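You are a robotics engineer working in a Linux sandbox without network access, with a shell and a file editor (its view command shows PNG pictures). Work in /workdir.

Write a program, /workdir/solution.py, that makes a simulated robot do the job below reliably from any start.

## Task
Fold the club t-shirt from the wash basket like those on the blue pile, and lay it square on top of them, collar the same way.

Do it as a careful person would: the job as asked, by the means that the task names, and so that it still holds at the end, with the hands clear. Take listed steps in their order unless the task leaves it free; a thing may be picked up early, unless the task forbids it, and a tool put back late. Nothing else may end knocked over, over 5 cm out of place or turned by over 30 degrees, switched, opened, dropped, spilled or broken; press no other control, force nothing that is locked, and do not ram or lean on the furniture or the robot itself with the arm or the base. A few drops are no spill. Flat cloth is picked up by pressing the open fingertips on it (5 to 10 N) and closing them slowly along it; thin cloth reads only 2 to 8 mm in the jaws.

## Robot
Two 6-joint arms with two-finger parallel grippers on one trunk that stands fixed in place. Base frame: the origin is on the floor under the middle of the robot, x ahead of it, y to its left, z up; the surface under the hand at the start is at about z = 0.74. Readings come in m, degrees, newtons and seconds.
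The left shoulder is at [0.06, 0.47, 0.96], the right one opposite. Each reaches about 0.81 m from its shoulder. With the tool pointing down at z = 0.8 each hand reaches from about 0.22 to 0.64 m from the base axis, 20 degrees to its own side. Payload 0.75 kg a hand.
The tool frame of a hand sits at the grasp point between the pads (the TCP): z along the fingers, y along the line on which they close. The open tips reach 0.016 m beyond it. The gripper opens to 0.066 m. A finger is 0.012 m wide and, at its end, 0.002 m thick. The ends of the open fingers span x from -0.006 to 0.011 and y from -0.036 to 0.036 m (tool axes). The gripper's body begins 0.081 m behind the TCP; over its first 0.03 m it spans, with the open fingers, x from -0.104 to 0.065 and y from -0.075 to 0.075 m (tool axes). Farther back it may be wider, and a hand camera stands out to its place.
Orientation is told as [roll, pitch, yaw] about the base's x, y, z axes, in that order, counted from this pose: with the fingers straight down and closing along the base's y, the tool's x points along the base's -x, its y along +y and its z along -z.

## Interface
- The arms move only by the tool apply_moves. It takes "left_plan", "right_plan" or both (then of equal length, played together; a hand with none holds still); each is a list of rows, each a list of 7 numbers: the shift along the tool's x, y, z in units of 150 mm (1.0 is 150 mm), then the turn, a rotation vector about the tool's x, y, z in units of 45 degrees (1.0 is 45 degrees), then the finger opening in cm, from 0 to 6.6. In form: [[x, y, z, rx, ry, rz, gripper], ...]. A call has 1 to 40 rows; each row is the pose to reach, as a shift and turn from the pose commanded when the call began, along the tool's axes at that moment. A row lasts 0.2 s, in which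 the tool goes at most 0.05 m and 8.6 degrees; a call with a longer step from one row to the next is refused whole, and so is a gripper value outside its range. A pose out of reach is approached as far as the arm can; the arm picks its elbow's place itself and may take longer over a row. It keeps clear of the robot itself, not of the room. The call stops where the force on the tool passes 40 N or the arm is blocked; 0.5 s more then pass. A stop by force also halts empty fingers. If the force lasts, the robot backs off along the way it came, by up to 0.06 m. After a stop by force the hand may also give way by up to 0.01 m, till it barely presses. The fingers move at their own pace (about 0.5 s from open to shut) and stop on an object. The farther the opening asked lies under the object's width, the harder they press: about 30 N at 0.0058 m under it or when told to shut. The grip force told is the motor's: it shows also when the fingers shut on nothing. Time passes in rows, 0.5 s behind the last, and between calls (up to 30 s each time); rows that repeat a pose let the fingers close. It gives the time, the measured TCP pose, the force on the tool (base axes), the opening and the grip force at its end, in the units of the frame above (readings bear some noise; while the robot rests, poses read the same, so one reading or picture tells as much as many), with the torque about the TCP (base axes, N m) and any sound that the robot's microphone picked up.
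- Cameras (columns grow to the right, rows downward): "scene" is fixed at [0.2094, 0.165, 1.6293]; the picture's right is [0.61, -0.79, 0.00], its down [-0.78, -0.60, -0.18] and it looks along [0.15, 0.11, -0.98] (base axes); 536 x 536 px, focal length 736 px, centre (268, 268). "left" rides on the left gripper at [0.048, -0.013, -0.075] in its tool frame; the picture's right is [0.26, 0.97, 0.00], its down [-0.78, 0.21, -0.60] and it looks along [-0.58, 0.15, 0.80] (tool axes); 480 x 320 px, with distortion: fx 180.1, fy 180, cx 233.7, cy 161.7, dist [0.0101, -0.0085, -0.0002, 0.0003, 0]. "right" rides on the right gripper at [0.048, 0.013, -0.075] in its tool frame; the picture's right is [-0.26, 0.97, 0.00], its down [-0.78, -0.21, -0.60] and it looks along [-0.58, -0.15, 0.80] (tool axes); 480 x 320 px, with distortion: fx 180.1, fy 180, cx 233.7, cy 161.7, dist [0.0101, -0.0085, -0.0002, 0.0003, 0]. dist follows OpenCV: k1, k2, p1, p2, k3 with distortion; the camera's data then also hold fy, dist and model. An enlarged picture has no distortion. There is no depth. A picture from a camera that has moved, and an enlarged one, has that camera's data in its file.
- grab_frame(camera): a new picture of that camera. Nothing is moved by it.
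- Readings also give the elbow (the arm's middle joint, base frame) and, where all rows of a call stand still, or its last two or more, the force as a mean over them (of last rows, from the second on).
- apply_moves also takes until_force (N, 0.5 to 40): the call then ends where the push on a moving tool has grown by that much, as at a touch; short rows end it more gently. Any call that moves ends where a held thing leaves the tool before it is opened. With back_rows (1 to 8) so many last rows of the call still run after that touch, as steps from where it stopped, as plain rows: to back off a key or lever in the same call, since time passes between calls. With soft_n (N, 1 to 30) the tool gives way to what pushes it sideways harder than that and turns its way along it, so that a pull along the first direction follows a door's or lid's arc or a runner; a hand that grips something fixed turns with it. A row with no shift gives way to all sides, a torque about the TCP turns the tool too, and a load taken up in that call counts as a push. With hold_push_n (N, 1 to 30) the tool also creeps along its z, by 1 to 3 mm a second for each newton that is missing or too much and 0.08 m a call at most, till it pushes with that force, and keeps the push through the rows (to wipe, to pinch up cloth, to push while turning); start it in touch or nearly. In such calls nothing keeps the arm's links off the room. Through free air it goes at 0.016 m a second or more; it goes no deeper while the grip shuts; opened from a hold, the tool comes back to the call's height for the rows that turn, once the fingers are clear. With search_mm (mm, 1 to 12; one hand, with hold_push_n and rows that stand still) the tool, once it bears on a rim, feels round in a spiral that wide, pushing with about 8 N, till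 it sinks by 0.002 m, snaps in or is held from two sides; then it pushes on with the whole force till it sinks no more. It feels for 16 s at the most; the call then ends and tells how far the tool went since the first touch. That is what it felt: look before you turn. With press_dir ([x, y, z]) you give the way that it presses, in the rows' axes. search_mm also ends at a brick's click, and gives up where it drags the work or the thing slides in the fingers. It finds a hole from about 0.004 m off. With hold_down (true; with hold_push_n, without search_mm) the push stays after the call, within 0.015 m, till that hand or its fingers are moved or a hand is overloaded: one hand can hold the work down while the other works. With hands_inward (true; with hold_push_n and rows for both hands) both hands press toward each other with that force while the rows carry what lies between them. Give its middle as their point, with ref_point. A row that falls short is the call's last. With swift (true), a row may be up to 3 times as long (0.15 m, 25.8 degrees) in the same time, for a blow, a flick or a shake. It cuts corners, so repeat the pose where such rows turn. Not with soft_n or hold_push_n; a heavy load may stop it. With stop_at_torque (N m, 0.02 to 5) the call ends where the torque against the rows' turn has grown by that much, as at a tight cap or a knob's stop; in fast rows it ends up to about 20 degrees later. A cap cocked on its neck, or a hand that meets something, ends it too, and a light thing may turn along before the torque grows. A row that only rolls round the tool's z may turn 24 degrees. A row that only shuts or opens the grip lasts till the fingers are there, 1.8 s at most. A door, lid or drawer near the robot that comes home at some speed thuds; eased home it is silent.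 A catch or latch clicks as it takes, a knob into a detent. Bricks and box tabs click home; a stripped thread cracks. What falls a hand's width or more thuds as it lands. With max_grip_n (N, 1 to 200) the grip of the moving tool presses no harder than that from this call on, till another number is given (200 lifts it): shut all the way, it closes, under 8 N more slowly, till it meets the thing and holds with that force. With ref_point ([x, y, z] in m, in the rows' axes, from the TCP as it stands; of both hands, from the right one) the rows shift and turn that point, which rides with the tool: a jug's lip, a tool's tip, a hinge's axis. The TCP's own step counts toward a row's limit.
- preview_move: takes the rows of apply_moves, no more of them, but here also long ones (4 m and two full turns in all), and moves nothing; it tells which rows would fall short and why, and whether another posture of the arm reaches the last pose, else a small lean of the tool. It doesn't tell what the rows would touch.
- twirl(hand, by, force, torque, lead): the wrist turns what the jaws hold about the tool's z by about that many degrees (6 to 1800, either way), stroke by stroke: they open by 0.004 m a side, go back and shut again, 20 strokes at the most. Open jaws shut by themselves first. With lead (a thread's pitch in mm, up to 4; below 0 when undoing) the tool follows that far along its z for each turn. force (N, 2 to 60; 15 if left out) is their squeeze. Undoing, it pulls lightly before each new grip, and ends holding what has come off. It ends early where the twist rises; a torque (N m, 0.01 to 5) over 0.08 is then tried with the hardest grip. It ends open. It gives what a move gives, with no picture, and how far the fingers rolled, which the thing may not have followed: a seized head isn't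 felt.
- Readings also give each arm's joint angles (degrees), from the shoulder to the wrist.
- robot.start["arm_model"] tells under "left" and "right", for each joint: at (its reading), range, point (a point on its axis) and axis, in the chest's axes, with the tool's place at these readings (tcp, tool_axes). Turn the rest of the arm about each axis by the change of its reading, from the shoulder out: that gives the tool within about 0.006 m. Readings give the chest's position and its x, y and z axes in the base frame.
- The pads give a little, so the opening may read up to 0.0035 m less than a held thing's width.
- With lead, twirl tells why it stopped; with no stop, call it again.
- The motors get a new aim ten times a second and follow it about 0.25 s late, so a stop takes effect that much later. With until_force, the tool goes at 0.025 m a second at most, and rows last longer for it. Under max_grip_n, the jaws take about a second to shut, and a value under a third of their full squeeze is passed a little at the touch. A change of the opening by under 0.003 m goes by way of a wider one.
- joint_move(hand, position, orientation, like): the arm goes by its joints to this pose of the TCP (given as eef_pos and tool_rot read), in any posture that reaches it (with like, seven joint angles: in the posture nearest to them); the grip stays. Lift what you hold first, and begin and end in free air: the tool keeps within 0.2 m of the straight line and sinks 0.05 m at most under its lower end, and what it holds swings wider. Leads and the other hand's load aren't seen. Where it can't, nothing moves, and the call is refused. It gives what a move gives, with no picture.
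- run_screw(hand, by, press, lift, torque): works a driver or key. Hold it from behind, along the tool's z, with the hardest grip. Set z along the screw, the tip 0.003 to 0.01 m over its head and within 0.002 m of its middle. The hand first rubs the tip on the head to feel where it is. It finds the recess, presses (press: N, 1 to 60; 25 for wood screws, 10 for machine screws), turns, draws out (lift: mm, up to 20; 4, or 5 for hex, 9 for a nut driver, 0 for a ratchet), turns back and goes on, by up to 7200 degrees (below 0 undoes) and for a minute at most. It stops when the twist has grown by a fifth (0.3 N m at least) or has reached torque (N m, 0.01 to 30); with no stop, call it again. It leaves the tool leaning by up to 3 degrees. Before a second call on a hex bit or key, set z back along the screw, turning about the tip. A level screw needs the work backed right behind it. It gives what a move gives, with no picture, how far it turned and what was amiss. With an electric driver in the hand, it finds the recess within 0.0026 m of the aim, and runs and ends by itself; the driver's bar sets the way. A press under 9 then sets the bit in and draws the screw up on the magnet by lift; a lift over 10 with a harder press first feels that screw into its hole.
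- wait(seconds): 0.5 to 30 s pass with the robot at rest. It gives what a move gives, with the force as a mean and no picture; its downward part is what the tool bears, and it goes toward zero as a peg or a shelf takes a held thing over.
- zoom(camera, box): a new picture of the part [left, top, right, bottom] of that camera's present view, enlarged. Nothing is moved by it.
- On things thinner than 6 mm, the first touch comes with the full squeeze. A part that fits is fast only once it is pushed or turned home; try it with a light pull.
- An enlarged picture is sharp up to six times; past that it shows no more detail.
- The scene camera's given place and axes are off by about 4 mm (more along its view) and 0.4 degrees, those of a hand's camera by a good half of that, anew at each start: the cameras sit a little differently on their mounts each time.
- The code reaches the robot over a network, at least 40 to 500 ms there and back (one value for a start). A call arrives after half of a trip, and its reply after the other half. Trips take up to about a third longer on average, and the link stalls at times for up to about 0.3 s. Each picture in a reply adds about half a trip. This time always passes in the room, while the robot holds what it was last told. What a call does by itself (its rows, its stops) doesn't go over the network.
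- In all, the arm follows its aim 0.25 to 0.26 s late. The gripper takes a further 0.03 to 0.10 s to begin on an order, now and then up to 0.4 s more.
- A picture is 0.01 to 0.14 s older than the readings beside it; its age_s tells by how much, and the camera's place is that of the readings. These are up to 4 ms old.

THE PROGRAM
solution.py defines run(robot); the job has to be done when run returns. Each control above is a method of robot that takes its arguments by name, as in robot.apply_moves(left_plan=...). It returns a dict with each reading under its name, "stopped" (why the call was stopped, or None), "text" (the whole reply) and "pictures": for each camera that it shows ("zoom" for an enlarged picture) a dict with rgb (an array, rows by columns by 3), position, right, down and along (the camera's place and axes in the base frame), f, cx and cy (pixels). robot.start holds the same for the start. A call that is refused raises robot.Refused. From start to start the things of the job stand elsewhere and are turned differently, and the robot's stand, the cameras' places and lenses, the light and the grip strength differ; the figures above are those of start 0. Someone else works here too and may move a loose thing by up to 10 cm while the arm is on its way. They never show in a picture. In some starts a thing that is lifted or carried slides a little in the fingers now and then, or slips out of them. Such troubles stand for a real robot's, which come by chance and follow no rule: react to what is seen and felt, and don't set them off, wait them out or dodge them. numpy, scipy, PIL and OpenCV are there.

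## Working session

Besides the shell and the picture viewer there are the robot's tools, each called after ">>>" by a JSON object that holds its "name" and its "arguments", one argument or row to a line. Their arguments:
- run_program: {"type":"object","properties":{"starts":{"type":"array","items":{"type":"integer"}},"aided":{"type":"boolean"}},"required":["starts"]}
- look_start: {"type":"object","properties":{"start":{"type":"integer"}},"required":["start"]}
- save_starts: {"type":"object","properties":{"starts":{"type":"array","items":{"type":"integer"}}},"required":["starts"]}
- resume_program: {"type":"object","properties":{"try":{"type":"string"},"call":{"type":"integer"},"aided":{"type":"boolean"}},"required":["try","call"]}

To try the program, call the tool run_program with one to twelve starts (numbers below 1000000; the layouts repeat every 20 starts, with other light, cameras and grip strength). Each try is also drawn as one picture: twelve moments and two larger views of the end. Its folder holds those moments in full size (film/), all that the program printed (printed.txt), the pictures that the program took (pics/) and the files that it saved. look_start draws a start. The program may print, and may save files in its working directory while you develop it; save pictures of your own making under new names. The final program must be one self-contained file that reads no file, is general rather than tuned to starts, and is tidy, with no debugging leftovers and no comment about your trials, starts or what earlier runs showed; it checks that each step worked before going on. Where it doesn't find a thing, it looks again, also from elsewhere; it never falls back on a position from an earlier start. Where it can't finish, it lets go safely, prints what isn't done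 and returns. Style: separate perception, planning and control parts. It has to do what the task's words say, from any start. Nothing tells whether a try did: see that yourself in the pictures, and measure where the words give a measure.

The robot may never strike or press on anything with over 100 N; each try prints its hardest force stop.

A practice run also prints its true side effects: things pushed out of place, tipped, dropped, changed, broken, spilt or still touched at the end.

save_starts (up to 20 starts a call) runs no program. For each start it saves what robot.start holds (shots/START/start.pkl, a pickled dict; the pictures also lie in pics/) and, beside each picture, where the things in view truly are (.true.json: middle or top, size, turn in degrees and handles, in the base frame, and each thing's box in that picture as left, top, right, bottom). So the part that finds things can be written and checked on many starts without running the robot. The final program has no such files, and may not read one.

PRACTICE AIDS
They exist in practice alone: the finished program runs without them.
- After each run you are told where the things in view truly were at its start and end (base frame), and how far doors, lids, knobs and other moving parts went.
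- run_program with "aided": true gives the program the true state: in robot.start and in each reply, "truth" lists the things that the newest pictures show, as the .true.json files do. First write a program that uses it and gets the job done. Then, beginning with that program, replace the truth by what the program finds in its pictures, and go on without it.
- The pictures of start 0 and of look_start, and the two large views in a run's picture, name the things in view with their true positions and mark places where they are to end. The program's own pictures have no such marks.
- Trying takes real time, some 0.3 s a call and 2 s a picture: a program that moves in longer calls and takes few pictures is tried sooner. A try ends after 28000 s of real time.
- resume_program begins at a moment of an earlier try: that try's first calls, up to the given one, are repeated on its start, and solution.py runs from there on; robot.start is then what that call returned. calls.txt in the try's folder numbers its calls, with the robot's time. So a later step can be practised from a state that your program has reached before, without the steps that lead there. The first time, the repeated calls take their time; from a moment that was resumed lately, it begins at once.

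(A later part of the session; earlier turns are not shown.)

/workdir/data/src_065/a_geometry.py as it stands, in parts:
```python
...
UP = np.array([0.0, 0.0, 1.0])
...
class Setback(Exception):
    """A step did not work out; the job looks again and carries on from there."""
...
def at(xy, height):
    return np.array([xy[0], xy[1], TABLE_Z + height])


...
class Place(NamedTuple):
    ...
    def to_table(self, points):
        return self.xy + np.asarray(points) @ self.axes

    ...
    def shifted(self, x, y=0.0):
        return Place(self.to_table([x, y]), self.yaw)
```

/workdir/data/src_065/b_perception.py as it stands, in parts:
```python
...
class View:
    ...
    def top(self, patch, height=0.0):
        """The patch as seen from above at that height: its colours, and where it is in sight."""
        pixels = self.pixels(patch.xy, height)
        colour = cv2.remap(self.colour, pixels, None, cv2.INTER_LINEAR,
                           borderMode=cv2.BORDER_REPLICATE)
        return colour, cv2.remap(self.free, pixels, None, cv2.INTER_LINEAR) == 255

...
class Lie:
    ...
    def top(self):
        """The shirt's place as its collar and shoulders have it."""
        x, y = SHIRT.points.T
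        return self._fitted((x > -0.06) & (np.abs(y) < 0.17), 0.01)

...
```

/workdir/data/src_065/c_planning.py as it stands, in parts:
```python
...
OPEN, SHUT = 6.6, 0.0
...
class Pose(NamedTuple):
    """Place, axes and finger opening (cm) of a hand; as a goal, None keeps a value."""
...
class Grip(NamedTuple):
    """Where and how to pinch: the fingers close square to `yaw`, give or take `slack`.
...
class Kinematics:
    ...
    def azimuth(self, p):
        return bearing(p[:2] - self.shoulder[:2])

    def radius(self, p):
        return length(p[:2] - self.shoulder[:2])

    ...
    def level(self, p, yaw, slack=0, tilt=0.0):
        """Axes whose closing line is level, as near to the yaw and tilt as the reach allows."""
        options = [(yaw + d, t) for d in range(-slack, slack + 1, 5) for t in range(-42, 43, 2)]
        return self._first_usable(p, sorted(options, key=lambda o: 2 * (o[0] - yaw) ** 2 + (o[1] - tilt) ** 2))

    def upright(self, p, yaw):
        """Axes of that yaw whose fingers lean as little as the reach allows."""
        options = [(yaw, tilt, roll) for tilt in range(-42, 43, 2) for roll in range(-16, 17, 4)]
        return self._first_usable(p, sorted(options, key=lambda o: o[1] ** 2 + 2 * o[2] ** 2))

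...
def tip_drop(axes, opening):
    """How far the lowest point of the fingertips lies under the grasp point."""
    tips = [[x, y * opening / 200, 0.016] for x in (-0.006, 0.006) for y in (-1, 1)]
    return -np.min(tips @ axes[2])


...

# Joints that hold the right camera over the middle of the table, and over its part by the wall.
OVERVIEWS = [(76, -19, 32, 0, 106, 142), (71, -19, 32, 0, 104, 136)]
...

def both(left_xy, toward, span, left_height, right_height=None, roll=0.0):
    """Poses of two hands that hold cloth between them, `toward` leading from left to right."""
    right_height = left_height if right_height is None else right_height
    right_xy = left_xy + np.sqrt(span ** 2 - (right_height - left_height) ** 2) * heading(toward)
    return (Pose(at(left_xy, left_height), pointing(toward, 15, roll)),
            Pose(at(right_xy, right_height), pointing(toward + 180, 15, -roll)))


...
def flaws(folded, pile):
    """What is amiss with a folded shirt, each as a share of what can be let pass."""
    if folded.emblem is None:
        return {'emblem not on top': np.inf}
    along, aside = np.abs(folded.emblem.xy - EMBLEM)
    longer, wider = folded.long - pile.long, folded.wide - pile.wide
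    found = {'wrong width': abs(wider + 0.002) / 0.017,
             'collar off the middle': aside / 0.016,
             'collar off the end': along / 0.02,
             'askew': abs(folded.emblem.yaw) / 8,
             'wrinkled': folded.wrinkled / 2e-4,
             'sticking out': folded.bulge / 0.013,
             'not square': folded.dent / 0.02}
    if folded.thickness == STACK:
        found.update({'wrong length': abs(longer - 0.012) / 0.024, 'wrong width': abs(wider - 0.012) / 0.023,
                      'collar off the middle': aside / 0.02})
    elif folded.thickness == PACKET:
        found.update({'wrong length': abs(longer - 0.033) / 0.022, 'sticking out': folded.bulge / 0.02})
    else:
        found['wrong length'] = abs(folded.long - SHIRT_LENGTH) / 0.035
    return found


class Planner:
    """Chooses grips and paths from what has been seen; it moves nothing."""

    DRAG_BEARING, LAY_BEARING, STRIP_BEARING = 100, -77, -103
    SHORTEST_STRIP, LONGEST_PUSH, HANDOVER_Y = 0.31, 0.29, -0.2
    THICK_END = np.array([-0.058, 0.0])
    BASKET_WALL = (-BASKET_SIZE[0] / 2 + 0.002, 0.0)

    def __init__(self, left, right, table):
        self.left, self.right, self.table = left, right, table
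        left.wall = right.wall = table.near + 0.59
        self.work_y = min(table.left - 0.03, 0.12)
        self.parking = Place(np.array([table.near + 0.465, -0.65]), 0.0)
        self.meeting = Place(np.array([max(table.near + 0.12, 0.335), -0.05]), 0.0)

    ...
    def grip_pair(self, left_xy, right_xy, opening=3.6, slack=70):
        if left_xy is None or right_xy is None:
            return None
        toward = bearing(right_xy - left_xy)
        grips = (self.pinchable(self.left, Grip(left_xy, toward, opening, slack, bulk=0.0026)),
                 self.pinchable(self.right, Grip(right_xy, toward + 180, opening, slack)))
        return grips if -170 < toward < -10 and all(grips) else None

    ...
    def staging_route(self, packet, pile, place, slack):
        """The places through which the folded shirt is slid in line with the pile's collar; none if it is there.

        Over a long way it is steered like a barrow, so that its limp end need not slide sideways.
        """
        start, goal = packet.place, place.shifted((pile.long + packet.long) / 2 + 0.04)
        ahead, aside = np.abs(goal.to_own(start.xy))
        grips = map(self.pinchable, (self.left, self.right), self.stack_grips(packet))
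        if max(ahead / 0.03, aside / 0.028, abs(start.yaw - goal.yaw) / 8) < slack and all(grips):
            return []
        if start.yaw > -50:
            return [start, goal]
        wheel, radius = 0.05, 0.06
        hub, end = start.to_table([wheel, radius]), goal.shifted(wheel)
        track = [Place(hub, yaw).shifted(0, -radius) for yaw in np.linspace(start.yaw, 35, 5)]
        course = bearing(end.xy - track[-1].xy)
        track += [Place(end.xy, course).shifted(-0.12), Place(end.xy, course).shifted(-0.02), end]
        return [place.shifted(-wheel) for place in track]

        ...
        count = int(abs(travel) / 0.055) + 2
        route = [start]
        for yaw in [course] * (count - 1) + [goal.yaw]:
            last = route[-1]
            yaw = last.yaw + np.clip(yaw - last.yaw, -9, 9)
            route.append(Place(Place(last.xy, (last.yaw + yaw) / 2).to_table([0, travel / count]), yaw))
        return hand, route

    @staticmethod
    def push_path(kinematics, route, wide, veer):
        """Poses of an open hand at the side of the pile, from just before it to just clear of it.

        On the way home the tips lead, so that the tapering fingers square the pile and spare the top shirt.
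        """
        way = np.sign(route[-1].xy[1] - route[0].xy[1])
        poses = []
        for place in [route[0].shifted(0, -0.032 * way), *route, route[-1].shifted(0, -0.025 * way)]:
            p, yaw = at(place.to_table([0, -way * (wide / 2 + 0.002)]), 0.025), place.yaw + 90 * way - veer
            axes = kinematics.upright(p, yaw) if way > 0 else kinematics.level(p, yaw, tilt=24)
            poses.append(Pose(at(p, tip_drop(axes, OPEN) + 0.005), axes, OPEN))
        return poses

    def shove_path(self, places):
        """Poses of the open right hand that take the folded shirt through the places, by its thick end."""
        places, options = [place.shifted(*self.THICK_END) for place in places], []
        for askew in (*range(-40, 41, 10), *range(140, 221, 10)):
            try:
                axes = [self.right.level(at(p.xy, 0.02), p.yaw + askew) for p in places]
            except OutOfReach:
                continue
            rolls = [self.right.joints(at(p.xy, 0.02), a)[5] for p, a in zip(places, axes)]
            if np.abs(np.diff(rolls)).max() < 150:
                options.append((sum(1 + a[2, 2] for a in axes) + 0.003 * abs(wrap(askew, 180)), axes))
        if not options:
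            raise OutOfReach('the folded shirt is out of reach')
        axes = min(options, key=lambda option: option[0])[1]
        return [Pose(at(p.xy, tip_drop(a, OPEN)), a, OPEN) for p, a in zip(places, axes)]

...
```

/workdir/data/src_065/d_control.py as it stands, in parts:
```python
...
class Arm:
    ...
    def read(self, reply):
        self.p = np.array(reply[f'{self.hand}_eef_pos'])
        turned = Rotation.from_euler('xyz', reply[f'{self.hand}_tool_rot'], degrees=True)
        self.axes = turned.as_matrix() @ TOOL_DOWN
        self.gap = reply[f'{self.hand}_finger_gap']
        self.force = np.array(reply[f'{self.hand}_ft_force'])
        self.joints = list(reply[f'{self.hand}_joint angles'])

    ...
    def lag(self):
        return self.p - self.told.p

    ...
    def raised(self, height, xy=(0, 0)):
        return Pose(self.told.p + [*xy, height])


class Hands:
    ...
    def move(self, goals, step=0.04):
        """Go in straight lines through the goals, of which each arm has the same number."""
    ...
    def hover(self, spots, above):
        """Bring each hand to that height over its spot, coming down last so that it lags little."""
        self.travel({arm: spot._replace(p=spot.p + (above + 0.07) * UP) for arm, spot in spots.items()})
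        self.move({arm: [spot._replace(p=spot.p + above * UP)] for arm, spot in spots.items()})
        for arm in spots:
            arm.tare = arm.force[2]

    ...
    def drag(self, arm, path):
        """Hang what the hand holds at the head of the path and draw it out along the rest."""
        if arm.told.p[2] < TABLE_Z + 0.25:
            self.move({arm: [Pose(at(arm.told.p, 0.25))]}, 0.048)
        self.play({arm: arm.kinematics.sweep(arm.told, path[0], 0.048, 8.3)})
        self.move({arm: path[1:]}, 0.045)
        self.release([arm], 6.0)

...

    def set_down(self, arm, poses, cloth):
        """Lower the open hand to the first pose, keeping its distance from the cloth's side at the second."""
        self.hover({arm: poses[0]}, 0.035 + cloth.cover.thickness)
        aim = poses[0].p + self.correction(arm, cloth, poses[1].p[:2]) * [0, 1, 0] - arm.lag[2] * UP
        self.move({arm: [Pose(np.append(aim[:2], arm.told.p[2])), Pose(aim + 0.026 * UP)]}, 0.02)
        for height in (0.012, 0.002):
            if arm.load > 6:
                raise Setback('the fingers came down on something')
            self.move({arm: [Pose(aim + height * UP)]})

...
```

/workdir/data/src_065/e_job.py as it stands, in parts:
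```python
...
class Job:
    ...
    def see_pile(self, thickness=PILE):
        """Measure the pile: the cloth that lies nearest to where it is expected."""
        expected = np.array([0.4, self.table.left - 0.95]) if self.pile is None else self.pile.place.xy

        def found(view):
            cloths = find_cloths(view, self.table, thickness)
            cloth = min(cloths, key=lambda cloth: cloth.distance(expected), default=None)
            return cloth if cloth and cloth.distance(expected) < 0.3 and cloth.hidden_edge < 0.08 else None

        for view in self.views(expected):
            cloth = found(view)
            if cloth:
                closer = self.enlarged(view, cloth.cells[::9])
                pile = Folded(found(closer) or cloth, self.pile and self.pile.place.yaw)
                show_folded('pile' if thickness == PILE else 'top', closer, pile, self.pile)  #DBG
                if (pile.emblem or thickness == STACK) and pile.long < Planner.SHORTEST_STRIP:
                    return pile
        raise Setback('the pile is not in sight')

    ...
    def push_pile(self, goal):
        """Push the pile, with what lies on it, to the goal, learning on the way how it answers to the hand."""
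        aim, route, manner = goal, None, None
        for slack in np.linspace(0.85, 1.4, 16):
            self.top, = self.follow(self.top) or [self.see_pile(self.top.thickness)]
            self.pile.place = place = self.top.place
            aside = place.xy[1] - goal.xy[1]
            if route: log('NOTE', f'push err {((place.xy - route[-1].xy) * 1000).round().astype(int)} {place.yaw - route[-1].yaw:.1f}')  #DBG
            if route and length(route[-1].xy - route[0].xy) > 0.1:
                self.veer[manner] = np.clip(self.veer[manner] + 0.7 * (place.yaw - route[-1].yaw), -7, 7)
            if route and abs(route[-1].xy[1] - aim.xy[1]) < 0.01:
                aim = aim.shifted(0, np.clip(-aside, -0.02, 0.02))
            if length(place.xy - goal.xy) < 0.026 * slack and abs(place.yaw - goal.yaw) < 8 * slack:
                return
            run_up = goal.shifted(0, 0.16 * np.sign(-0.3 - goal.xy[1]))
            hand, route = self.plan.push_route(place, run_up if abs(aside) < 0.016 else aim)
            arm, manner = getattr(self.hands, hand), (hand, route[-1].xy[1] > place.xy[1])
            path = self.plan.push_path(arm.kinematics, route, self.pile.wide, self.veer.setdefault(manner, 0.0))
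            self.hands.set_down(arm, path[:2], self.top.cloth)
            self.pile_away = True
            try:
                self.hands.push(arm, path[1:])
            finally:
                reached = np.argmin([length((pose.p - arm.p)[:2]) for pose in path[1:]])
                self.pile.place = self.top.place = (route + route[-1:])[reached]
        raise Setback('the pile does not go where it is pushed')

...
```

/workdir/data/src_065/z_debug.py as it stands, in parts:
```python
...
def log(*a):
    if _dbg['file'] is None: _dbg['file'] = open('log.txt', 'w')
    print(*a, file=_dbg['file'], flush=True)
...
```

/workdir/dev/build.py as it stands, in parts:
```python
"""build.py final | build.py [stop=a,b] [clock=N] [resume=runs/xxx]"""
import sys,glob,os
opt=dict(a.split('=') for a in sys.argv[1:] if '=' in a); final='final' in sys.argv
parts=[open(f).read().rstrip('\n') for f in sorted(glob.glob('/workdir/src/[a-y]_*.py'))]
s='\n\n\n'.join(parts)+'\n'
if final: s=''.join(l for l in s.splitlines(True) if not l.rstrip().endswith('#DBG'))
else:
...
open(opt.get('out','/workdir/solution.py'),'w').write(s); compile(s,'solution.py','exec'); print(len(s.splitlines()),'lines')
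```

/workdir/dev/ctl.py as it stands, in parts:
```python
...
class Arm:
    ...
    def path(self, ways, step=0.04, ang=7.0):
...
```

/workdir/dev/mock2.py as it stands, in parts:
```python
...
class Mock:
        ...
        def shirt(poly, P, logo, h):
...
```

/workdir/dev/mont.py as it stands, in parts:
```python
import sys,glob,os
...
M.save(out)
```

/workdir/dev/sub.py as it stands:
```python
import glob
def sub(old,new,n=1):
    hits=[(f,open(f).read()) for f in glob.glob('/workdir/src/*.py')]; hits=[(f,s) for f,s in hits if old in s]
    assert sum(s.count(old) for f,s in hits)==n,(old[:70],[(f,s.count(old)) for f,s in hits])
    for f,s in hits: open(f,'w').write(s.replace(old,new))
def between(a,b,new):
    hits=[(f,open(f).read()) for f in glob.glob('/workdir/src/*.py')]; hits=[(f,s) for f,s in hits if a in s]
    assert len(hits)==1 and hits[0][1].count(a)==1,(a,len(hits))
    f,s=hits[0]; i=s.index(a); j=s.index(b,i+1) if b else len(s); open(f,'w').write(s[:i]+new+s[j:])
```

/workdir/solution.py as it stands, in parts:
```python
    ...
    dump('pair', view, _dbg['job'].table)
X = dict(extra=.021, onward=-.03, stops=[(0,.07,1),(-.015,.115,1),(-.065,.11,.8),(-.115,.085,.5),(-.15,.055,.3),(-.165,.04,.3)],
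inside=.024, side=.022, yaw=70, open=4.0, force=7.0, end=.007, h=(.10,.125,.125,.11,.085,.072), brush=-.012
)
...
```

```bash
cd /workdir/dev && cat > /tmp/p.py <<'E'
from sub import *
between("# Joints that hold the right camera over the middle","def both(",'''# Joints that hold the right camera over the table between the hands, by the x that it sees best.
OVERVIEWS = {0.3: (81, -19, 32, 0, 106, 148), 0.47: (76, -19, 32, 0, 106, 142), 0.63: (71, -19, 32, 0, 104, 136)}


def lookouts(kinematics, xy):
    """Joints that hold the right camera high, seeing the table between open fingers; the best for a point first."""
    across = [(np.clip(kinematics.azimuth(np.array([0.5, y])) + 13, -35, 55), -14, 32, 0, 97, 163)
              for y in (xy[1], -0.75, -0.45, -0.1)]
    overviews = [OVERVIEWS[x] for x in sorted(OVERVIEWS, key=lambda x: abs(x - xy[0]))]
    return overviews + across[:0:-1] if xy[1] > -0.33 else across[:3] + overviews


''')
sub("SHORTEST_STRIP, LONGEST_PUSH, HANDOVER_Y = 0.31, 0.29, -0.2","SHORTEST_STRIP, LONGEST_PUSH, HANDOVER_Y = 0.31, 0.29, -0.17")
sub("np.array([max(table.near + 0.12, 0.335), -0.05])","np.array([0.358, -0.05])")
sub("(pile.long + packet.long) / 2 + 0.04)","(pile.long + packet.long) / 2 + 0.036)")
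between("    @staticmethod\n    def push_path","    def shove_path",'''    @staticmethod
    def push_path(kinematics, route, wide, veer):
        """Poses of an open hand on the table at the side of the pile, from well before it to just clear of it.

        On the way home the tips lead, so that the tapering fingers square the pile and spare the top shirt.
        """
        way = np.sign(route[-1].xy[1] - route[0].xy[1])
        poses = []
        for place in [route[0].shifted(0, -0.05 * way), *route, route[-1].shifted(0, -0.025 * way)]:
            p, yaw = at(place.to_table([0, -way * (wide / 2 + 0.002)]), 0.025), place.yaw + 90 * way - veer
            axes = kinematics.upright(p, yaw) if way > 0 else kinematics.level(p, yaw, tilt=14)
            poses.append(Pose(at(p, tip_drop(axes, OPEN)), axes, OPEN))
        return poses

''')
between("    def set_down(self",None,'''    def set_down(self, arm, pose, obstacle):
        """Lower the open hand beside a thing of that height; gives how far over the pose it felt the table."""
        self.hover({arm: pose}, 0.035 + obstacle)
        aim = pose.p - arm.lag[2] * UP
        for height in (0.045, 0.028, 0.012, 0.005, 0.0, -0.003):
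            self.move({arm: [Pose(aim + height * UP)]}, 0.02)
            above = arm.p[2] - pose.p[2]
            if arm.load > 6 and above > 0.014:
                raise Setback('the fingers came down on something')
            if arm.load > 3 and above <= 0.014:
                break
        return max(above, 0.0)

    def push(self, arm, path, floor):
        """Run the open hand along the path a little over the felt table, easing it where its tips drag."""
        relief, sag = floor + 0.007, 0.02 * arm.kinematics.radius(arm.p)
        self.move({arm: [Pose(np.append(arm.told.p[:2], path[0].p[2] + relief + sag))]})
        for pose in path:
            self.move({arm: [pose._replace(p=pose.p + (relief + sag) * UP)]}, 0.025)
            above, sag = arm.p[2] - pose.p[2], -arm.lag[2]
            if above > relief + 0.01 and pose is not path[-1]:
                raise Setback('the fingers rode up on the pile')
            if arm.load > 3.5:
                sag += arm.load / 1500
        self.move({arm: [arm.raised(0.14)]})
''')
sub("""            self.hands.set_down(arm, path[:2], self.top.cloth)
""","""            floor = self.hands.set_down(arm, path[0], self.top.thickness)
""")
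sub("self.hands.push(arm, path[1:])","self.hands.push(arm, path[1:], floor)")
sub("and pile.long < Planner.SHORTEST_STRIP:","and 0.18 < pile.long < Planner.SHORTEST_STRIP:")
sub("""{'wrong length': abs(longer - 0.012) / 0.024, 'wrong width': abs(wider - 0.012) / 0.023,
                      'collar off the middle': aside / 0.02}""","""{'too long': longer / 0.034, 'wrong width': wider / 0.034, 'collar off the middle': aside / 0.02}""")
sub("abs(longer - 0.033) / 0.022","abs(longer - 0.026) / 0.024")
E
python3 -c "exec(open('/tmp/p.py').read())"; sed -i 's/extra=.021/extra=.026/; s/end=.007/end=.021/' X.txt; cd ..; python3 dev/build.py clock=900 && python3 -W ignore dev/mock2.py 12 0 3 10; grep "^LIE" runs/065_start260/log.txt | cut -c1-140; ls runs/065_start260/*lie.png | wc -l; python3 dev/mont.py /tmp/o.png 6 280 runs/065_start260/*lie.png; cat dev/side.py
```

```text
2059 lines
fetch_pile: the fingers rode up on the pile
fetch_pile: the fingers rode up on the pile
fetch_pile: the fingers rode up on the pile
fetch_pile: the fingers rode up on the pile
fetch_pile: the fingers rode up on the pile
fetch_pile: the fingers rode up on the pile
fetch_pile: the fingers rode up on the pile
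fetch_pile: the fingers rode up on the pile
fetch_pile: the fingers rode up on the pile
12 state 7 time 344 basket [ 0.274 -0.519] pile [0. 0.] 1 slip 0
  close 0.051 t 226 row 15 swift True [0.53 0.02 0.88] [ 0.53 -0.12  0.88]
  close 0.051 t 230 row 0 swift False [0.53 0.02 0.88] [ 0.53 -0.12  0.88]
  close 0.051 t 231 row 0 swift False [0.53 0.02 0.81] [ 0.53 -0.12  0.81]
return_pile: the fingers rode up on the pile
return_pile: the fingers rode up on the pile
return_pile: the fingers rode up on the pile
return_pile: the fingers rode up on the pile
return_pile: the fingers rode up on the pile
return_pile: the fingers rode up on the pile
return_pile: the fingers rode up on the pile
return_pile: the fingers rode up on the pile
return_pile: the fingers rode up on the pile
tidy_up: the fingers rode up on the pile
tidy_up: the fingers rode up on the pile
tidy_up: the fingers rode up on the pile
tidy_up: the fingers rode up on the pile
tidy_up: the fingers rode up on the pile
tidy_up: the fingers rode up on the pile
tidy_up: the fingers rode up on the pile
tidy_up: the fingers rode up on the pile
tidy_up: the fingers rode up on the pile
0 state 8 time 535 basket [ 0.276 -0.87 ] pile [-0.062  0.427] 0 slip 0.016
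fetch_pile: the fingers rode up on the pile
fetch_pile: the fingers rode up on the pile
fetch_pile: the fingers rode up on the pile
fetch_pile: the fingers rode up on the pile
fetch_pile: the fingers rode up on the pile
fetch_pile: the fingers rode up on the pile
fetch_pile: the fingers rode up on the pile
fetch_pile: the fingers rode up on the pile
fetch_pile: the fingers rode up on the pile
3 state 7 time 335 basket [ 0.218 -0.551] pile [0. 0.] 1 slip 0
fetch_pile: the fingers rode up on the pile
fetch_pile: the fingers rode up on the pile
fetch_pile: the fingers rode up on the pile
fetch_pile: the fingers rode up on the pile
fetch_pile: the fingers rode up on the pile
fetch_pile: the fingers rode up on the pile
fetch_pile: the fingers rode up on the pile
fetch_pile: the fingers rode up on the pile
fetch_pile: the fingers rode up on the pile
10 state 7 time 343 basket [ 0.241 -0.758] pile [0. 0.] 1 slip 0
LIE DRAG sc -0.30=0.34-0.66 sp 0.00 yaw -120 up 0 A 0.045|co 0.0 sh 0.0/0.0 sl 0.0/0.0|fl 0.3/0.5 he 0.5/0.8 TRUE [[0.55, -0.15, 0.75], [0.5
LIE ENDS sc 0.26=0.72-0.44 sp 0.00 yaw 55 up 0 A 0.047|co 0.7 sh 0.6/0.4 sl 0.8/0.0|fl 0.1/0.0 he 0.0/0.0 TRUE [[0.381, 0.149, 0.759], [0.39
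LIE SIDE+1 sc 0.63=0.86-0.25 sp 0.00 yaw -42 up 1 A 0.063|co 0.8 sh 0.7/1.0 sl 0.2/1.0|fl 0.0/0.6 he 0.0/0.1 TRUE [[0.284, 0.084, 0.753], [0
LIE DRAG sc 0.80=0.81-0.14 sp 0.00 yaw -93 up 1 A 0.090|co 0.8 sh 0.9/0.2 sl 0.9/0.2|fl 0.5/0.0 he 0.1/0.7 TRUE [[0.567, 0.11, 0.743], [0.45
LIE ENDS sc 0.14=0.50-0.49 sp 0.00 yaw -45 up 1 A 0.047|co 0.4 sh 0.0/0.7 sl 0.0/0.0|fl 0.1/0.9 he 0.0/0.5 TRUE [[0.48, 0.016, 0.742], [0.39
LIE SIDE-1 sc 0.54=0.69-0.17 sp 0.00 yaw -36 up 1 A 0.068|co 0.3 sh 0.3/0.0 sl 0.2/0.1|fl 0.9/0.2 he 0.9/0.7 TRUE [[0.496, 0.008, 0.743], [0
LIE SIDE-1 sc 0.49=0.57-0.08 sp 0.03 yaw -96 up 0 A 0.109|co 0.1 sh 0.1/0.7 sl 0.0/0.7|fl 0.0/0.2 he 0.4/0.9 TRUE [[0.297, 0.096, 0.746], [0
LIE SIDE+1 sc 0.59=0.67-0.11 sp 0.00 yaw -66 up 0 A 0.084|co 0.3 sh 0.8/0.1 sl 0.8/0.4|fl 0.3/0.1 he 0.6/0.0 TRUE [[0.456, 0.087, 0.742], [0
LIE SIDE-1 sc 0.73=0.67-0.06 sp 0.00 yaw -79 up 1 A 0.105|co 0.5 sh 0.9/0.2 sl 0.9/0.0|fl 0.3/0.0 he 0.3/0.4 TRUE [[0.506, 0.078, 0.744], [0
LIE SIDE+1 sc 1.00=0.88-0.01 sp 0.00 yaw -85 up 1 A 0.121|co 0.9 sh 0.9/0.9 sl 0.1/1.0|fl 0.0/0.9 he 0.8/0.6 TRUE [[0.483, 0.112, 0.742], [0
LIE SIDE-1 sc 0.99=0.87-0.01 sp 0.00 yaw -72 up 1 A 0.121|co 0.9 sh 0.9/0.5 sl 0.9/0.0|fl 0.8/0.0 he 0.9/0.8 TRUE [[0.554, 0.092, 0.751], [0
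LIE SIDE+1 sc 1.01=0.89-0.01 sp 0.00 yaw -91 up 1 A 0.124|co 1.0 sh 0.9/1.0 sl 0.0/0.9|fl 0.0/0.8 he 0.8/0.7 TRUE [[0.499, 0.071, 0.741], [0
LIE SIDE-1 sc 0.85=0.78-0.06 sp 0.00 yaw -77 up 1 A 0.109|co 0.8 sh 0.9/0.4 sl 1.0/0.0|fl 0.6/0.0 he 0.6/0.6 TRUE [[0.514, 0.088, 0.746], [0
LIE SIDE+1 sc 0.84=0.77-0.04 sp 0.01 yaw -82 up 1 A 0.118|co 0.9 sh 0.9/1.0 sl 0.0/0.9|fl 0.0/0.5 he 0.7/0.3 TRUE [[0.492, 0.085, 0.742], [0
14
import re,glob,sys
rows=[]
for d in sorted(glob.glob('/workdir/runs/0[5-9][0-9]_*')+glob.glob('/workdir/runs/1[0-9][0-9]_*')):
    if d.split('/')[-1]<sys.argv[1]: continue
    try: L=open(d+'/log.txt').read().splitlines()
    except: continue
    ev=[];cur=None
    for l in L:
        if l.startswith('LIE'):
            w=l.split(); cur=dict(act=w[1],sc=float(w[3].split('=')[0]),A=float(re.search(r' A ([.0-9]+)',l)[1]),up=re.search(r'up (\d)',l)[1],g={},F={}); ev.append(cur)
        elif l.startswith('SETBACK') and cur: cur['bad']=1
        elif l.startswith('STEP') : cur=None
        m=re.match(r'\s+[\d.]+ ([lr]) \[\s*(\S+)\s+(\S+)\s+([\d.]+)\s*\].* F\[\s*\S+\s+\S+\s+(\S+)\].* gap ([\d.]+)',l)
        if m and cur and float(m[6])<15:
            if float(m[4])>.9: cur['lift']=1
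            elif not cur.get('lift'): cur['g'][m[1]]=m[6]; cur['F'][m[1]]=m[5]
    for a,b in zip(ev,ev[1:]):
        if a['act'].startswith('SIDE') and a['sc']+5*a['A']>1.45 and not a.get('bad'):
            rows.append((a['act'],a['up'],a['g'].get('l'),f"F{a['F'].get('l')} r{a['g'].get('r')} {d.split('/')[-1].replace('_start',' ')} {a['sc']} {a['A']} -> {b['sc']} {b['A']} {b['sc']+5*b['A']:.2f}"))
for r in sorted(rows,key=lambda r:(r[0],r[1],str(r[2]))): print(*r)
```

View /tmp/o.png

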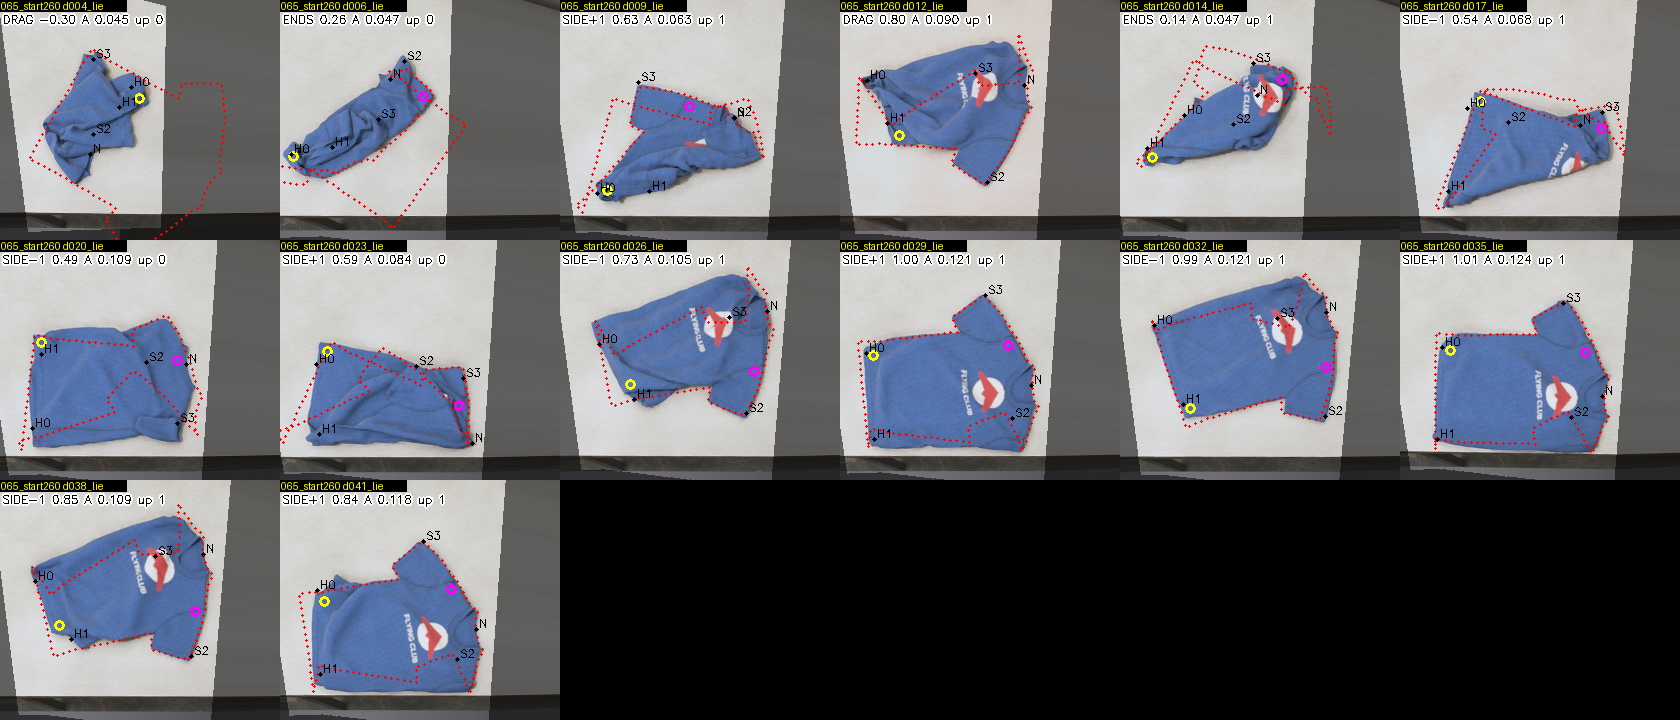

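```bash
cd /workdir/dev && cat > /tmp/p.py <<'E'
from sub import *
sub("""            if above > relief + 0.01 and pose is not path[-1]:
                raise Setback('the fingers rode up on the pile')
            if arm.load > 3.5:
                sag += arm.load / 1500
""","""            if arm.load > 3.5:
                if above > relief + 0.007 and pose is not path[-1]:
                    raise Setback('the fingers rode up on the pile')
                sag += arm.load / 1500
""")
E
python3 -c "exec(open('/tmp/p.py').read())"; cd ..; python3 dev/build.py clock=900 && python3 -W ignore dev/mock2.py 12 0 3 10
cat > dev/hem.py <<'E'
import re,glob,sys,numpy as np
rows=[]
for d in sorted(glob.glob('/workdir/runs/[01][0-9][0-9]_*')):
    if d.split('/')[-1]<sys.argv[1]: continue
    try: L=open(d+'/log.txt').read().splitlines()
    except: continue
    cur=None
    for l in L:
        if l.startswith('LIE') and 'TRUE' in l:
            w=l.split(); cur=dict(act=w[1],sc=float(w[3].split('=')[0]),A=float(re.search(r' A ([.0-9]+)',l)[1]),C=np.array(eval(l.split('TRUE ')[1].split(' neck')[0])),p={},g=[],F=[],d=d.split('/')[-1]); rows.append(cur)
        elif l.startswith('STEP'): cur=None
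        m=re.match(r'\s+[\d.]+ ([lr]) \[\s*(\S+)\s+(\S+)\s+([\d.]+)\s*\] e\[(.*?)\] F\[(.*?)\] tilt (\d+) gap ([\d.]+)',l)
        if m and cur and float(m[4])<.8 and not cur.get('lift'):
            if float(m[8])<15:
                cur['p'].setdefault(m[1],np.array([float(m[k]) for k in (2,3,4)])+np.array(m[5].split(),float)/1000)
                if m[1]=='l': cur['g'].append(float(m[8])); cur['tilt']=int(m[7])
            elif m[1]=='l' and not cur['g']: cur['F']=float(m[6].split()[2])
        elif m and cur and cur['p'] and float(m[4])>.9: cur['lift']=1
out=[]
for r in rows:
    if r['act'].startswith('SIDE') and r['sc']+5*r['A']>1.4 and len(r['p'])==2:
        l,rr=r['p']['l'][:2],r['p']['r'][:2]; u=(rr-l)/np.linalg.norm(rr-l); H=r['C'][:2,:2]; k=np.linalg.norm(H-l,axis=1).argmin()
        v=np.array([-u[1],u[0]]); v*=np.sign((H[1-k]-H[k])@v)
        out.append((round((l-H[k])@v*1000),round((l-H[k])@u*1000),r['g'],r['F'],r['tilt'],r['act'],r['d']))
for o in sorted(out): print(*o)
E
python3 dev/hem.py 048
```

```text
2059 lines
  close 0.051 t 263 row 15 swift True [0.53 0.02 0.88] [ 0.53 -0.12  0.88]
  close 0.051 t 267 row 0 swift False [0.53 0.02 0.88] [ 0.53 -0.12  0.88]
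  close 0.051 t 268 row 0 swift False [0.53 0.02 0.81] [ 0.53 -0.12  0.81]
12 state 8 time 384 basket [0.007 0.004] pile [0.002 0.   ] 0 slip 0.016
  close 0.051 t 226 row 15 swift True [0.53 0.02 0.88] [ 0.53 -0.12  0.88]
  close 0.051 t 230 row 0 swift False [0.53 0.02 0.88] [ 0.53 -0.12  0.88]
  close 0.051 t 231 row 0 swift False [0.53 0.02 0.81] [ 0.53 -0.12  0.81]
0 state 8 time 334 basket [0.001 0.001] pile [-0.004  0.016] 3 slip 0.016
  close 0.051 t 239 row 15 swift True [0.53 0.02 0.88] [ 0.53 -0.12  0.88]
  close 0.051 t 243 row 0 swift False [0.53 0.02 0.88] [ 0.53 -0.12  0.88]
  close 0.051 t 244 row 0 swift False [0.53 0.02 0.81] [ 0.53 -0.12  0.81]
3 state 8 time 360 basket [ 0.005 -0.001] pile [0.   0.01] 0 slip 0.016
  close 0.051 t 246 row 15 swift True [0.53 0.02 0.88] [ 0.53 -0.12  0.88]
  close 0.051 t 250 row 0 swift False [0.53 0.02 0.88] [ 0.53 -0.12  0.88]
  close 0.051 t 251 row 0 swift False [0.53 0.02 0.81] [ 0.53 -0.12  0.81]
10 state 8 time 358 basket [0.001 0.001] pile [-0.004  0.006] -1 slip 0.012
-19 6 [6.5] 7.0 0 SIDE-1 064_start250
-9 2 [3.5] 4.0 0 SIDE-1 065_start260
-8 -37 [2.3] 6.0 0 SIDE+1 064_start250
-3 4 [2.9] 6.0 0 SIDE+1 064_start250
-3 17 [3.5] 10.0 12 SIDE+1 054_start185
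-2 15 [3.0] 5.0 22 SIDE-1 054_start183
-2 21 [2.9] 5.0 22 SIDE-1 054_start185
-1 7 [3.2] 5.0 0 SIDE+1 065_start260
-1 21 [3.6] 10.0 0 SIDE+1 048_start150
-1 30 [3.6] 6.0 24 SIDE+1 048_start143
0 -41 [3.0] 6.0 0 SIDE-1 057_start229
0 15 [3.6] 5.0 10 SIDE+1 064_start249
1 12 [3.9] 7.0 0 SIDE-1 064_start249
2 33 [3.0] 6.0 26 SIDE+1 054_start186
5 17 [3.6] 4.0 4 SIDE+1 064_start249
5 30 [3.0] 10.0 18 SIDE+1 057_start229
6 6 [3.4] 7.0 22 SIDE+1 056_start203
7 17 [6.2] 9.0 0 SIDE+1 057_start220
7 19 [3.4] 9.0 0 SIDE-1 057_start220
7 27 [3.8] 5.0 0 SIDE+1 048_start142
8 31 [3.1] 7.0 0 SIDE-1 065_start270
9 16 [0.0, 1.8] 6.0 24 SIDE+1 064_start250
10 13 [3.2] 9.0 0 SIDE-1 064_start249
10 17 [2.0, 2.7] 6.0 30 SIDE+1 065_start270
10 29 [5.4] 6.0 0 SIDE+1 057_start227
11 19 [3.6] 8.0 2 SIDE+1 057_start220
13 27 [2.6] 7.0 0 SIDE+1 065_start262
13 27 [3.7] 5.0 16 SIDE+1 054_start182
14 16 [2.9] 8.0 4 SIDE+1 064_start242
14 19 [4.2] 7.0 10 SIDE+1 057_start220
14 20 [3.8] 7.0 0 SIDE-1 064_start255
15 19 [3.5] 6.0 12 SIDE+1 057_start222
15 19 [6.4] 6.0 0 SIDE-1 057_start222
15 30 [4.0] 10.0 22 SIDE+1 048_start148
16 5 [2.0, 2.5] 5.0 8 SIDE+1 065_start260
16 15 [2.7] 7.0 34 SIDE+1 057_start238
16 23 [2.7] 7.0 22 SIDE+1 065_start270
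16 25 [2.9] 6.0 18 SIDE+1 065_start273
16 37 [2.2, 2.9] 9.0 0 SIDE-1 065_start264
17 12 [3.7] 4.0 24 SIDE+1 056_start202
17 16 [7.2] 5.0 7 SIDE-1 054_start183
17 24 [3.2] 8.0 16 SIDE+1 054_start180
17 26 [6.3] 5.0 0 SIDE+1 065_start264
18 13 [7.8] 8.0 2 SIDE-1 054_start183
18 14 [3.2] 4.0 18 SIDE+1 065_start269
18 30 [6.0] 7.0 0 SIDE+1 064_start244
19 5 [2.2, 2.2] 5.0 0 SIDE+1 065_start260
19 16 [1.9] 5.0 22 SIDE+1 049_start163
19 18 [3.6] 5.0 0 SIDE-1 057_start229
19 32 [3.9] 6.0 22 SIDE+1 049_start164
20 18 [3.5] 6.0 30 SIDE+1 057_start222
22 16 [1.9] 5.0 30 SIDE+1 064_start255
22 19 [2.6] 8.0 36 SIDE+1 065_start262
22 20 [3.2] 5.0 20 SIDE+1 054_start181
22 26 [3.4] 8.0 0 SIDE+1 064_start250
24 10 [3.2] 4.0 0 SIDE-1 065_start269
24 23 [3.6] 7.0 0 SIDE+1 049_start166
24 24 [2.1] 6.0 0 SIDE-1 064_start250
26 19 [3.6] 6.0 0 SIDE-1 057_start220
29 28 [3.0] 5.0 22 SIDE+1 048_start144
30 11 [7.5] 4.0 0 SIDE-1 057_start238
31 22 [3.8] 8.0 0 SIDE+1 057_start223
33 25 [5.8] 5.0 20 SIDE+1 064_start244
37 -13 [2.6] 5.0 0 SIDE-1 064_start250
37 20 [6.5] 12.0 0 SIDE+1 049_start170
44 -3 [3.0] 6.0 0 SIDE-1 057_start229
49 -39 [2.4] 6.0 0 SIDE-1 057_start229
```

```bash
cd /workdir/dev && cat > /tmp/p.py <<'E'
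from sub import *
sub("Grip(left_xy, toward, opening, slack, bulk=0.0026)","Grip(left_xy, toward, 4.1, slack, force=7.0, bulk=0.0026)")
E
python3 -c "exec(open('/tmp/p.py').read())"; cd ..; python3 dev/build.py clock=480 loose=1.5
```

```text
2059 lines
```

>>> {"name": "run_program", "arguments": {
  "starts": [281,283,286,287,292,298],
  "aided": true
}}

```text
start 281: the program ran to its end; ended at 497 s after 330 calls; force stops 0; side effects: none; picture: runs/066_start281/film.png
truly, at the start (base frame, m): blue club t-shirt middle [0.445, 0.147, 0.776], its own corners (two of the hem, then the upper outer ends) [[0.407, 0.128, 0.746], [0.441, 0.176, 0.745], [0.453, 0.238, 0.745], [0.46, 0.088, 0.745]], the middle of its top edge [0.483, 0.198, 0.769], 20% lying open; wash basket middle [0.437, 0.152, 0.77], turned -115.0 degrees
truly, at the end (base frame, m): blue club t-shirt middle [0.37, -0.646, 0.793], its own corners (two of the hem, then the upper outer ends) [[0.445, -0.571, 0.788], [0.435, -0.68, 0.789], [0.433, -0.594, 0.793], [0.425, -0.677, 0.795]], the middle of its top edge [0.492, -0.657, 0.773], 30% lying open
truly, parts that move: top tool cabinet drawer slides from 0 (shut) to 375 (open) mm: 0 at the start, 0 to 0 on the way, 0 at the end; second tool cabinet drawer slides from 0 (shut) to 375 (open) mm: 0 at the start, 0 to 0 on the way, 0 at the end; third tool cabinet drawer slides from 0 (shut) to 375 (open) mm: 0 at the start, 0 to 0 on the way, 0 at the end

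start 283: the program ran to its end; ended at 494 s after 268 calls; force stops 0; side effects: none; picture: runs/066_start283/film.png
truly, at the start (base frame, m): blue club t-shirt middle [0.437, -0.105, 0.776], its own corners (two of the hem, then the upper outer ends) [[0.398, -0.122, 0.746], [0.435, -0.076, 0.745], [0.45, -0.014, 0.745], [0.449, -0.165, 0.745]], the middle of its top edge [0.478, -0.055, 0.769], 20% lying open; wash basket middle [0.429, -0.099, 0.77], turned -118.0 degrees
truly, at the end (base frame, m): blue club t-shirt middle [0.606, -0.036, 0.752], its own corners (two of the hem, then the upper outer ends) [[0.552, -0.008, 0.744], [0.558, -0.069, 0.741], [0.677, 0.018, 0.746], [0.654, -0.095, 0.741]], the middle of its top edge [0.743, -0.035, 0.742], 30% lying open
spread: the shirt clung to a finger

start 286: the program ran to its end; ended at 506 s after 235 calls; force stops 0; side effects: none; picture: runs/066_start286/film.png
truly, at the start (base frame, m): blue club t-shirt middle [0.43, -0.076, 0.776], its own corners (two of the hem, then the upper outer ends) [[0.417, -0.117, 0.746], [0.407, -0.058, 0.745], [0.371, -0.006, 0.745], [0.483, -0.107, 0.745]], the middle of its top edge [0.421, -0.012, 0.769], 20% lying open; wash basket middle [0.421, -0.078, 0.77], turned -69.0 degrees
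truly, at the end (base frame, m): blue club t-shirt middle [0.37, -0.131, 0.757], its own corners (two of the hem, then the upper outer ends) [[0.431, -0.355, 0.742], [0.468, -0.183, 0.748], [0.357, 0.1, 0.741], [0.367, -0.262, 0.746]], the middle of its top edge [0.398, -0.12, 0.756], 35% lying open

start 287: the program ran to its end; ended at 480 s after 367 calls; force stops 0; side effects: none; picture: runs/066_start287/film.png
truly, at the start (base frame, m): blue club t-shirt middle [0.439, -0.086, 0.776], its own corners (two of the hem, then the upper outer ends) [[0.404, -0.111, 0.746], [0.431, -0.059, 0.745], [0.433, 0.005, 0.745], [0.462, -0.143, 0.745]], the middle of its top edge [0.469, -0.03, 0.769], 20% lying open; wash basket middle [0.43, -0.083, 0.77], turned -106.0 degrees
truly, at the end (base frame, m): blue club t-shirt middle [0.425, -0.907, 0.793], its own corners (two of the hem, then the upper outer ends) [[0.505, -0.903, 0.791], [0.493, -0.956, 0.789], [0.482, -0.855, 0.801], [0.469, -0.966, 0.792]], the middle of its top edge [0.548, -0.882, 0.783], 30% lying open
truly, parts that move: top tool cabinet drawer slides from 0 (shut) to 375 (open) mm: 0 at the start, 0 to 0 on the way, 0 at the end; third tool cabinet drawer slides from 0 (shut) to 375 (open) mm: 0 at the start, 0 to 0 on the way, 0 at the end; fourth tool cabinet drawer slides from 0 (shut) to 375 (open) mm: 0 at the start, 0 to 0 on the way, 0 at the end

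start 292: the program ran to its end; ended at 640 s after 426 calls; force stops 0; side effects: none; picture: runs/066_start292/film.png
truly, at the start (base frame, m): blue club t-shirt middle [0.43, -0.129, 0.776], its own corners (two of the hem, then the upper outer ends) [[0.414, -0.168, 0.746], [0.409, -0.109, 0.745], [0.379, -0.053, 0.745], [0.48, -0.166, 0.745]], the middle of its top edge [0.428, -0.065, 0.769], 20% lying open; wash basket middle [0.421, -0.13, 0.77], turned -75.0 degrees
truly, at the end (base frame, m): blue club t-shirt middle [0.425, -0.914, 0.792], its own corners (two of the hem, then the upper outer ends) [[0.475, -0.884, 0.788], [0.461, -0.937, 0.787], [0.489, -0.856, 0.79], [0.494, -0.977, 0.784]], the middle of its top edge [0.558, -0.91, 0.771], 30% lying open
truly, parts that move: top tool cabinet drawer slides from 0 (shut) to 375 (open) mm: 0 at the start, 0 to 0 on the way, 0 at the end; second tool cabinet drawer slides from 0 (shut) to 375 (open) mm: 0 at the start, 0 to 0 on the way, 0 at the end; third tool cabinet drawer slides from 0 (shut) to 375 (open) mm: 0 at the start, 0 to 0 on the way, 0 at the end; fourth tool cabinet drawer slides from 0 (shut) to 375 (open) mm: 0 at the start, 0 to 0 on the way, 0 at the end
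return_pile: [ 0.44 -1.07  0.76] is out of reach
return_pile: [ 0.44 -1.07  0.76] is out of reach
return_pile: [ 0.44 -1.07  0.76] is out of reach
return_pile: [ 0.44 -1.07  0.76] is out of reach
return_pile: [ 0.44 -1.07  0.76] is out of reach
return_pile: [ 0.44 -1.07  0.76] is out of reach
return_pile: [ 0.44 -1.07  0.76] is out of reach
return_pile: [ 0.44 -1.07  0.76] is out of reach
return_pile: [ 0.44 -1.07  0.76] is out of reach
tidy_up: [ 0.44 -1.07  0.76] is out of reach
tidy_up: [ 0.44 -1.07  0.76] is out of reach
tidy_up: [ 0.44 -1.07  0.76] is out of reach
tidy_up: [ 0.44 -1.07  0.76] is out of reach
tidy_up: [ 0.44 -1.07  0.76] is out of reach
tidy_up: [ 0.44 -1.07  0.76] is out of reach
tidy_up: [ 0.44 -1.07  0.76] is out of reach
tidy_up: [ 0.44 -1.07  0.76] is out of reach
tidy_up: [ 0.44 -1.07  0.76] is out of reach

start 298: the program ran to its end; ended at 543 s after 328 calls; force stops 0; side effects: none; picture: runs/066_start298/film.png
truly, at the start (base frame, m): blue club t-shirt middle [0.409, -0.151, 0.776], its own corners (two of the hem, then the upper outer ends) [[0.384, -0.185, 0.746], [0.393, -0.127, 0.745], [0.377, -0.065, 0.745], [0.448, -0.198, 0.745]], the middle of its top edge [0.421, -0.088, 0.769], 20% lying open; wash basket middle [0.4, -0.15, 0.77], turned -89.0 degrees
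truly, at the end (base frame, m): blue club t-shirt middle [0.425, -0.909, 0.791], its own corners (two of the hem, then the upper outer ends) [[0.503, -0.861, 0.791], [0.491, -0.984, 0.787], [0.476, -0.846, 0.797], [0.465, -0.938, 0.787]], the middle of its top edge [0.55, -0.903, 0.778], 31% lying open
truly, parts that move: top tool cabinet drawer slides from 0 (shut) to 375 (open) mm: 0 at the start, 0 to 0 on the way, 0 at the end; third tool cabinet drawer slides from 0 (shut) to 375 (open) mm: 0 at the start, 0 to 0 on the way, 0 at the end
```

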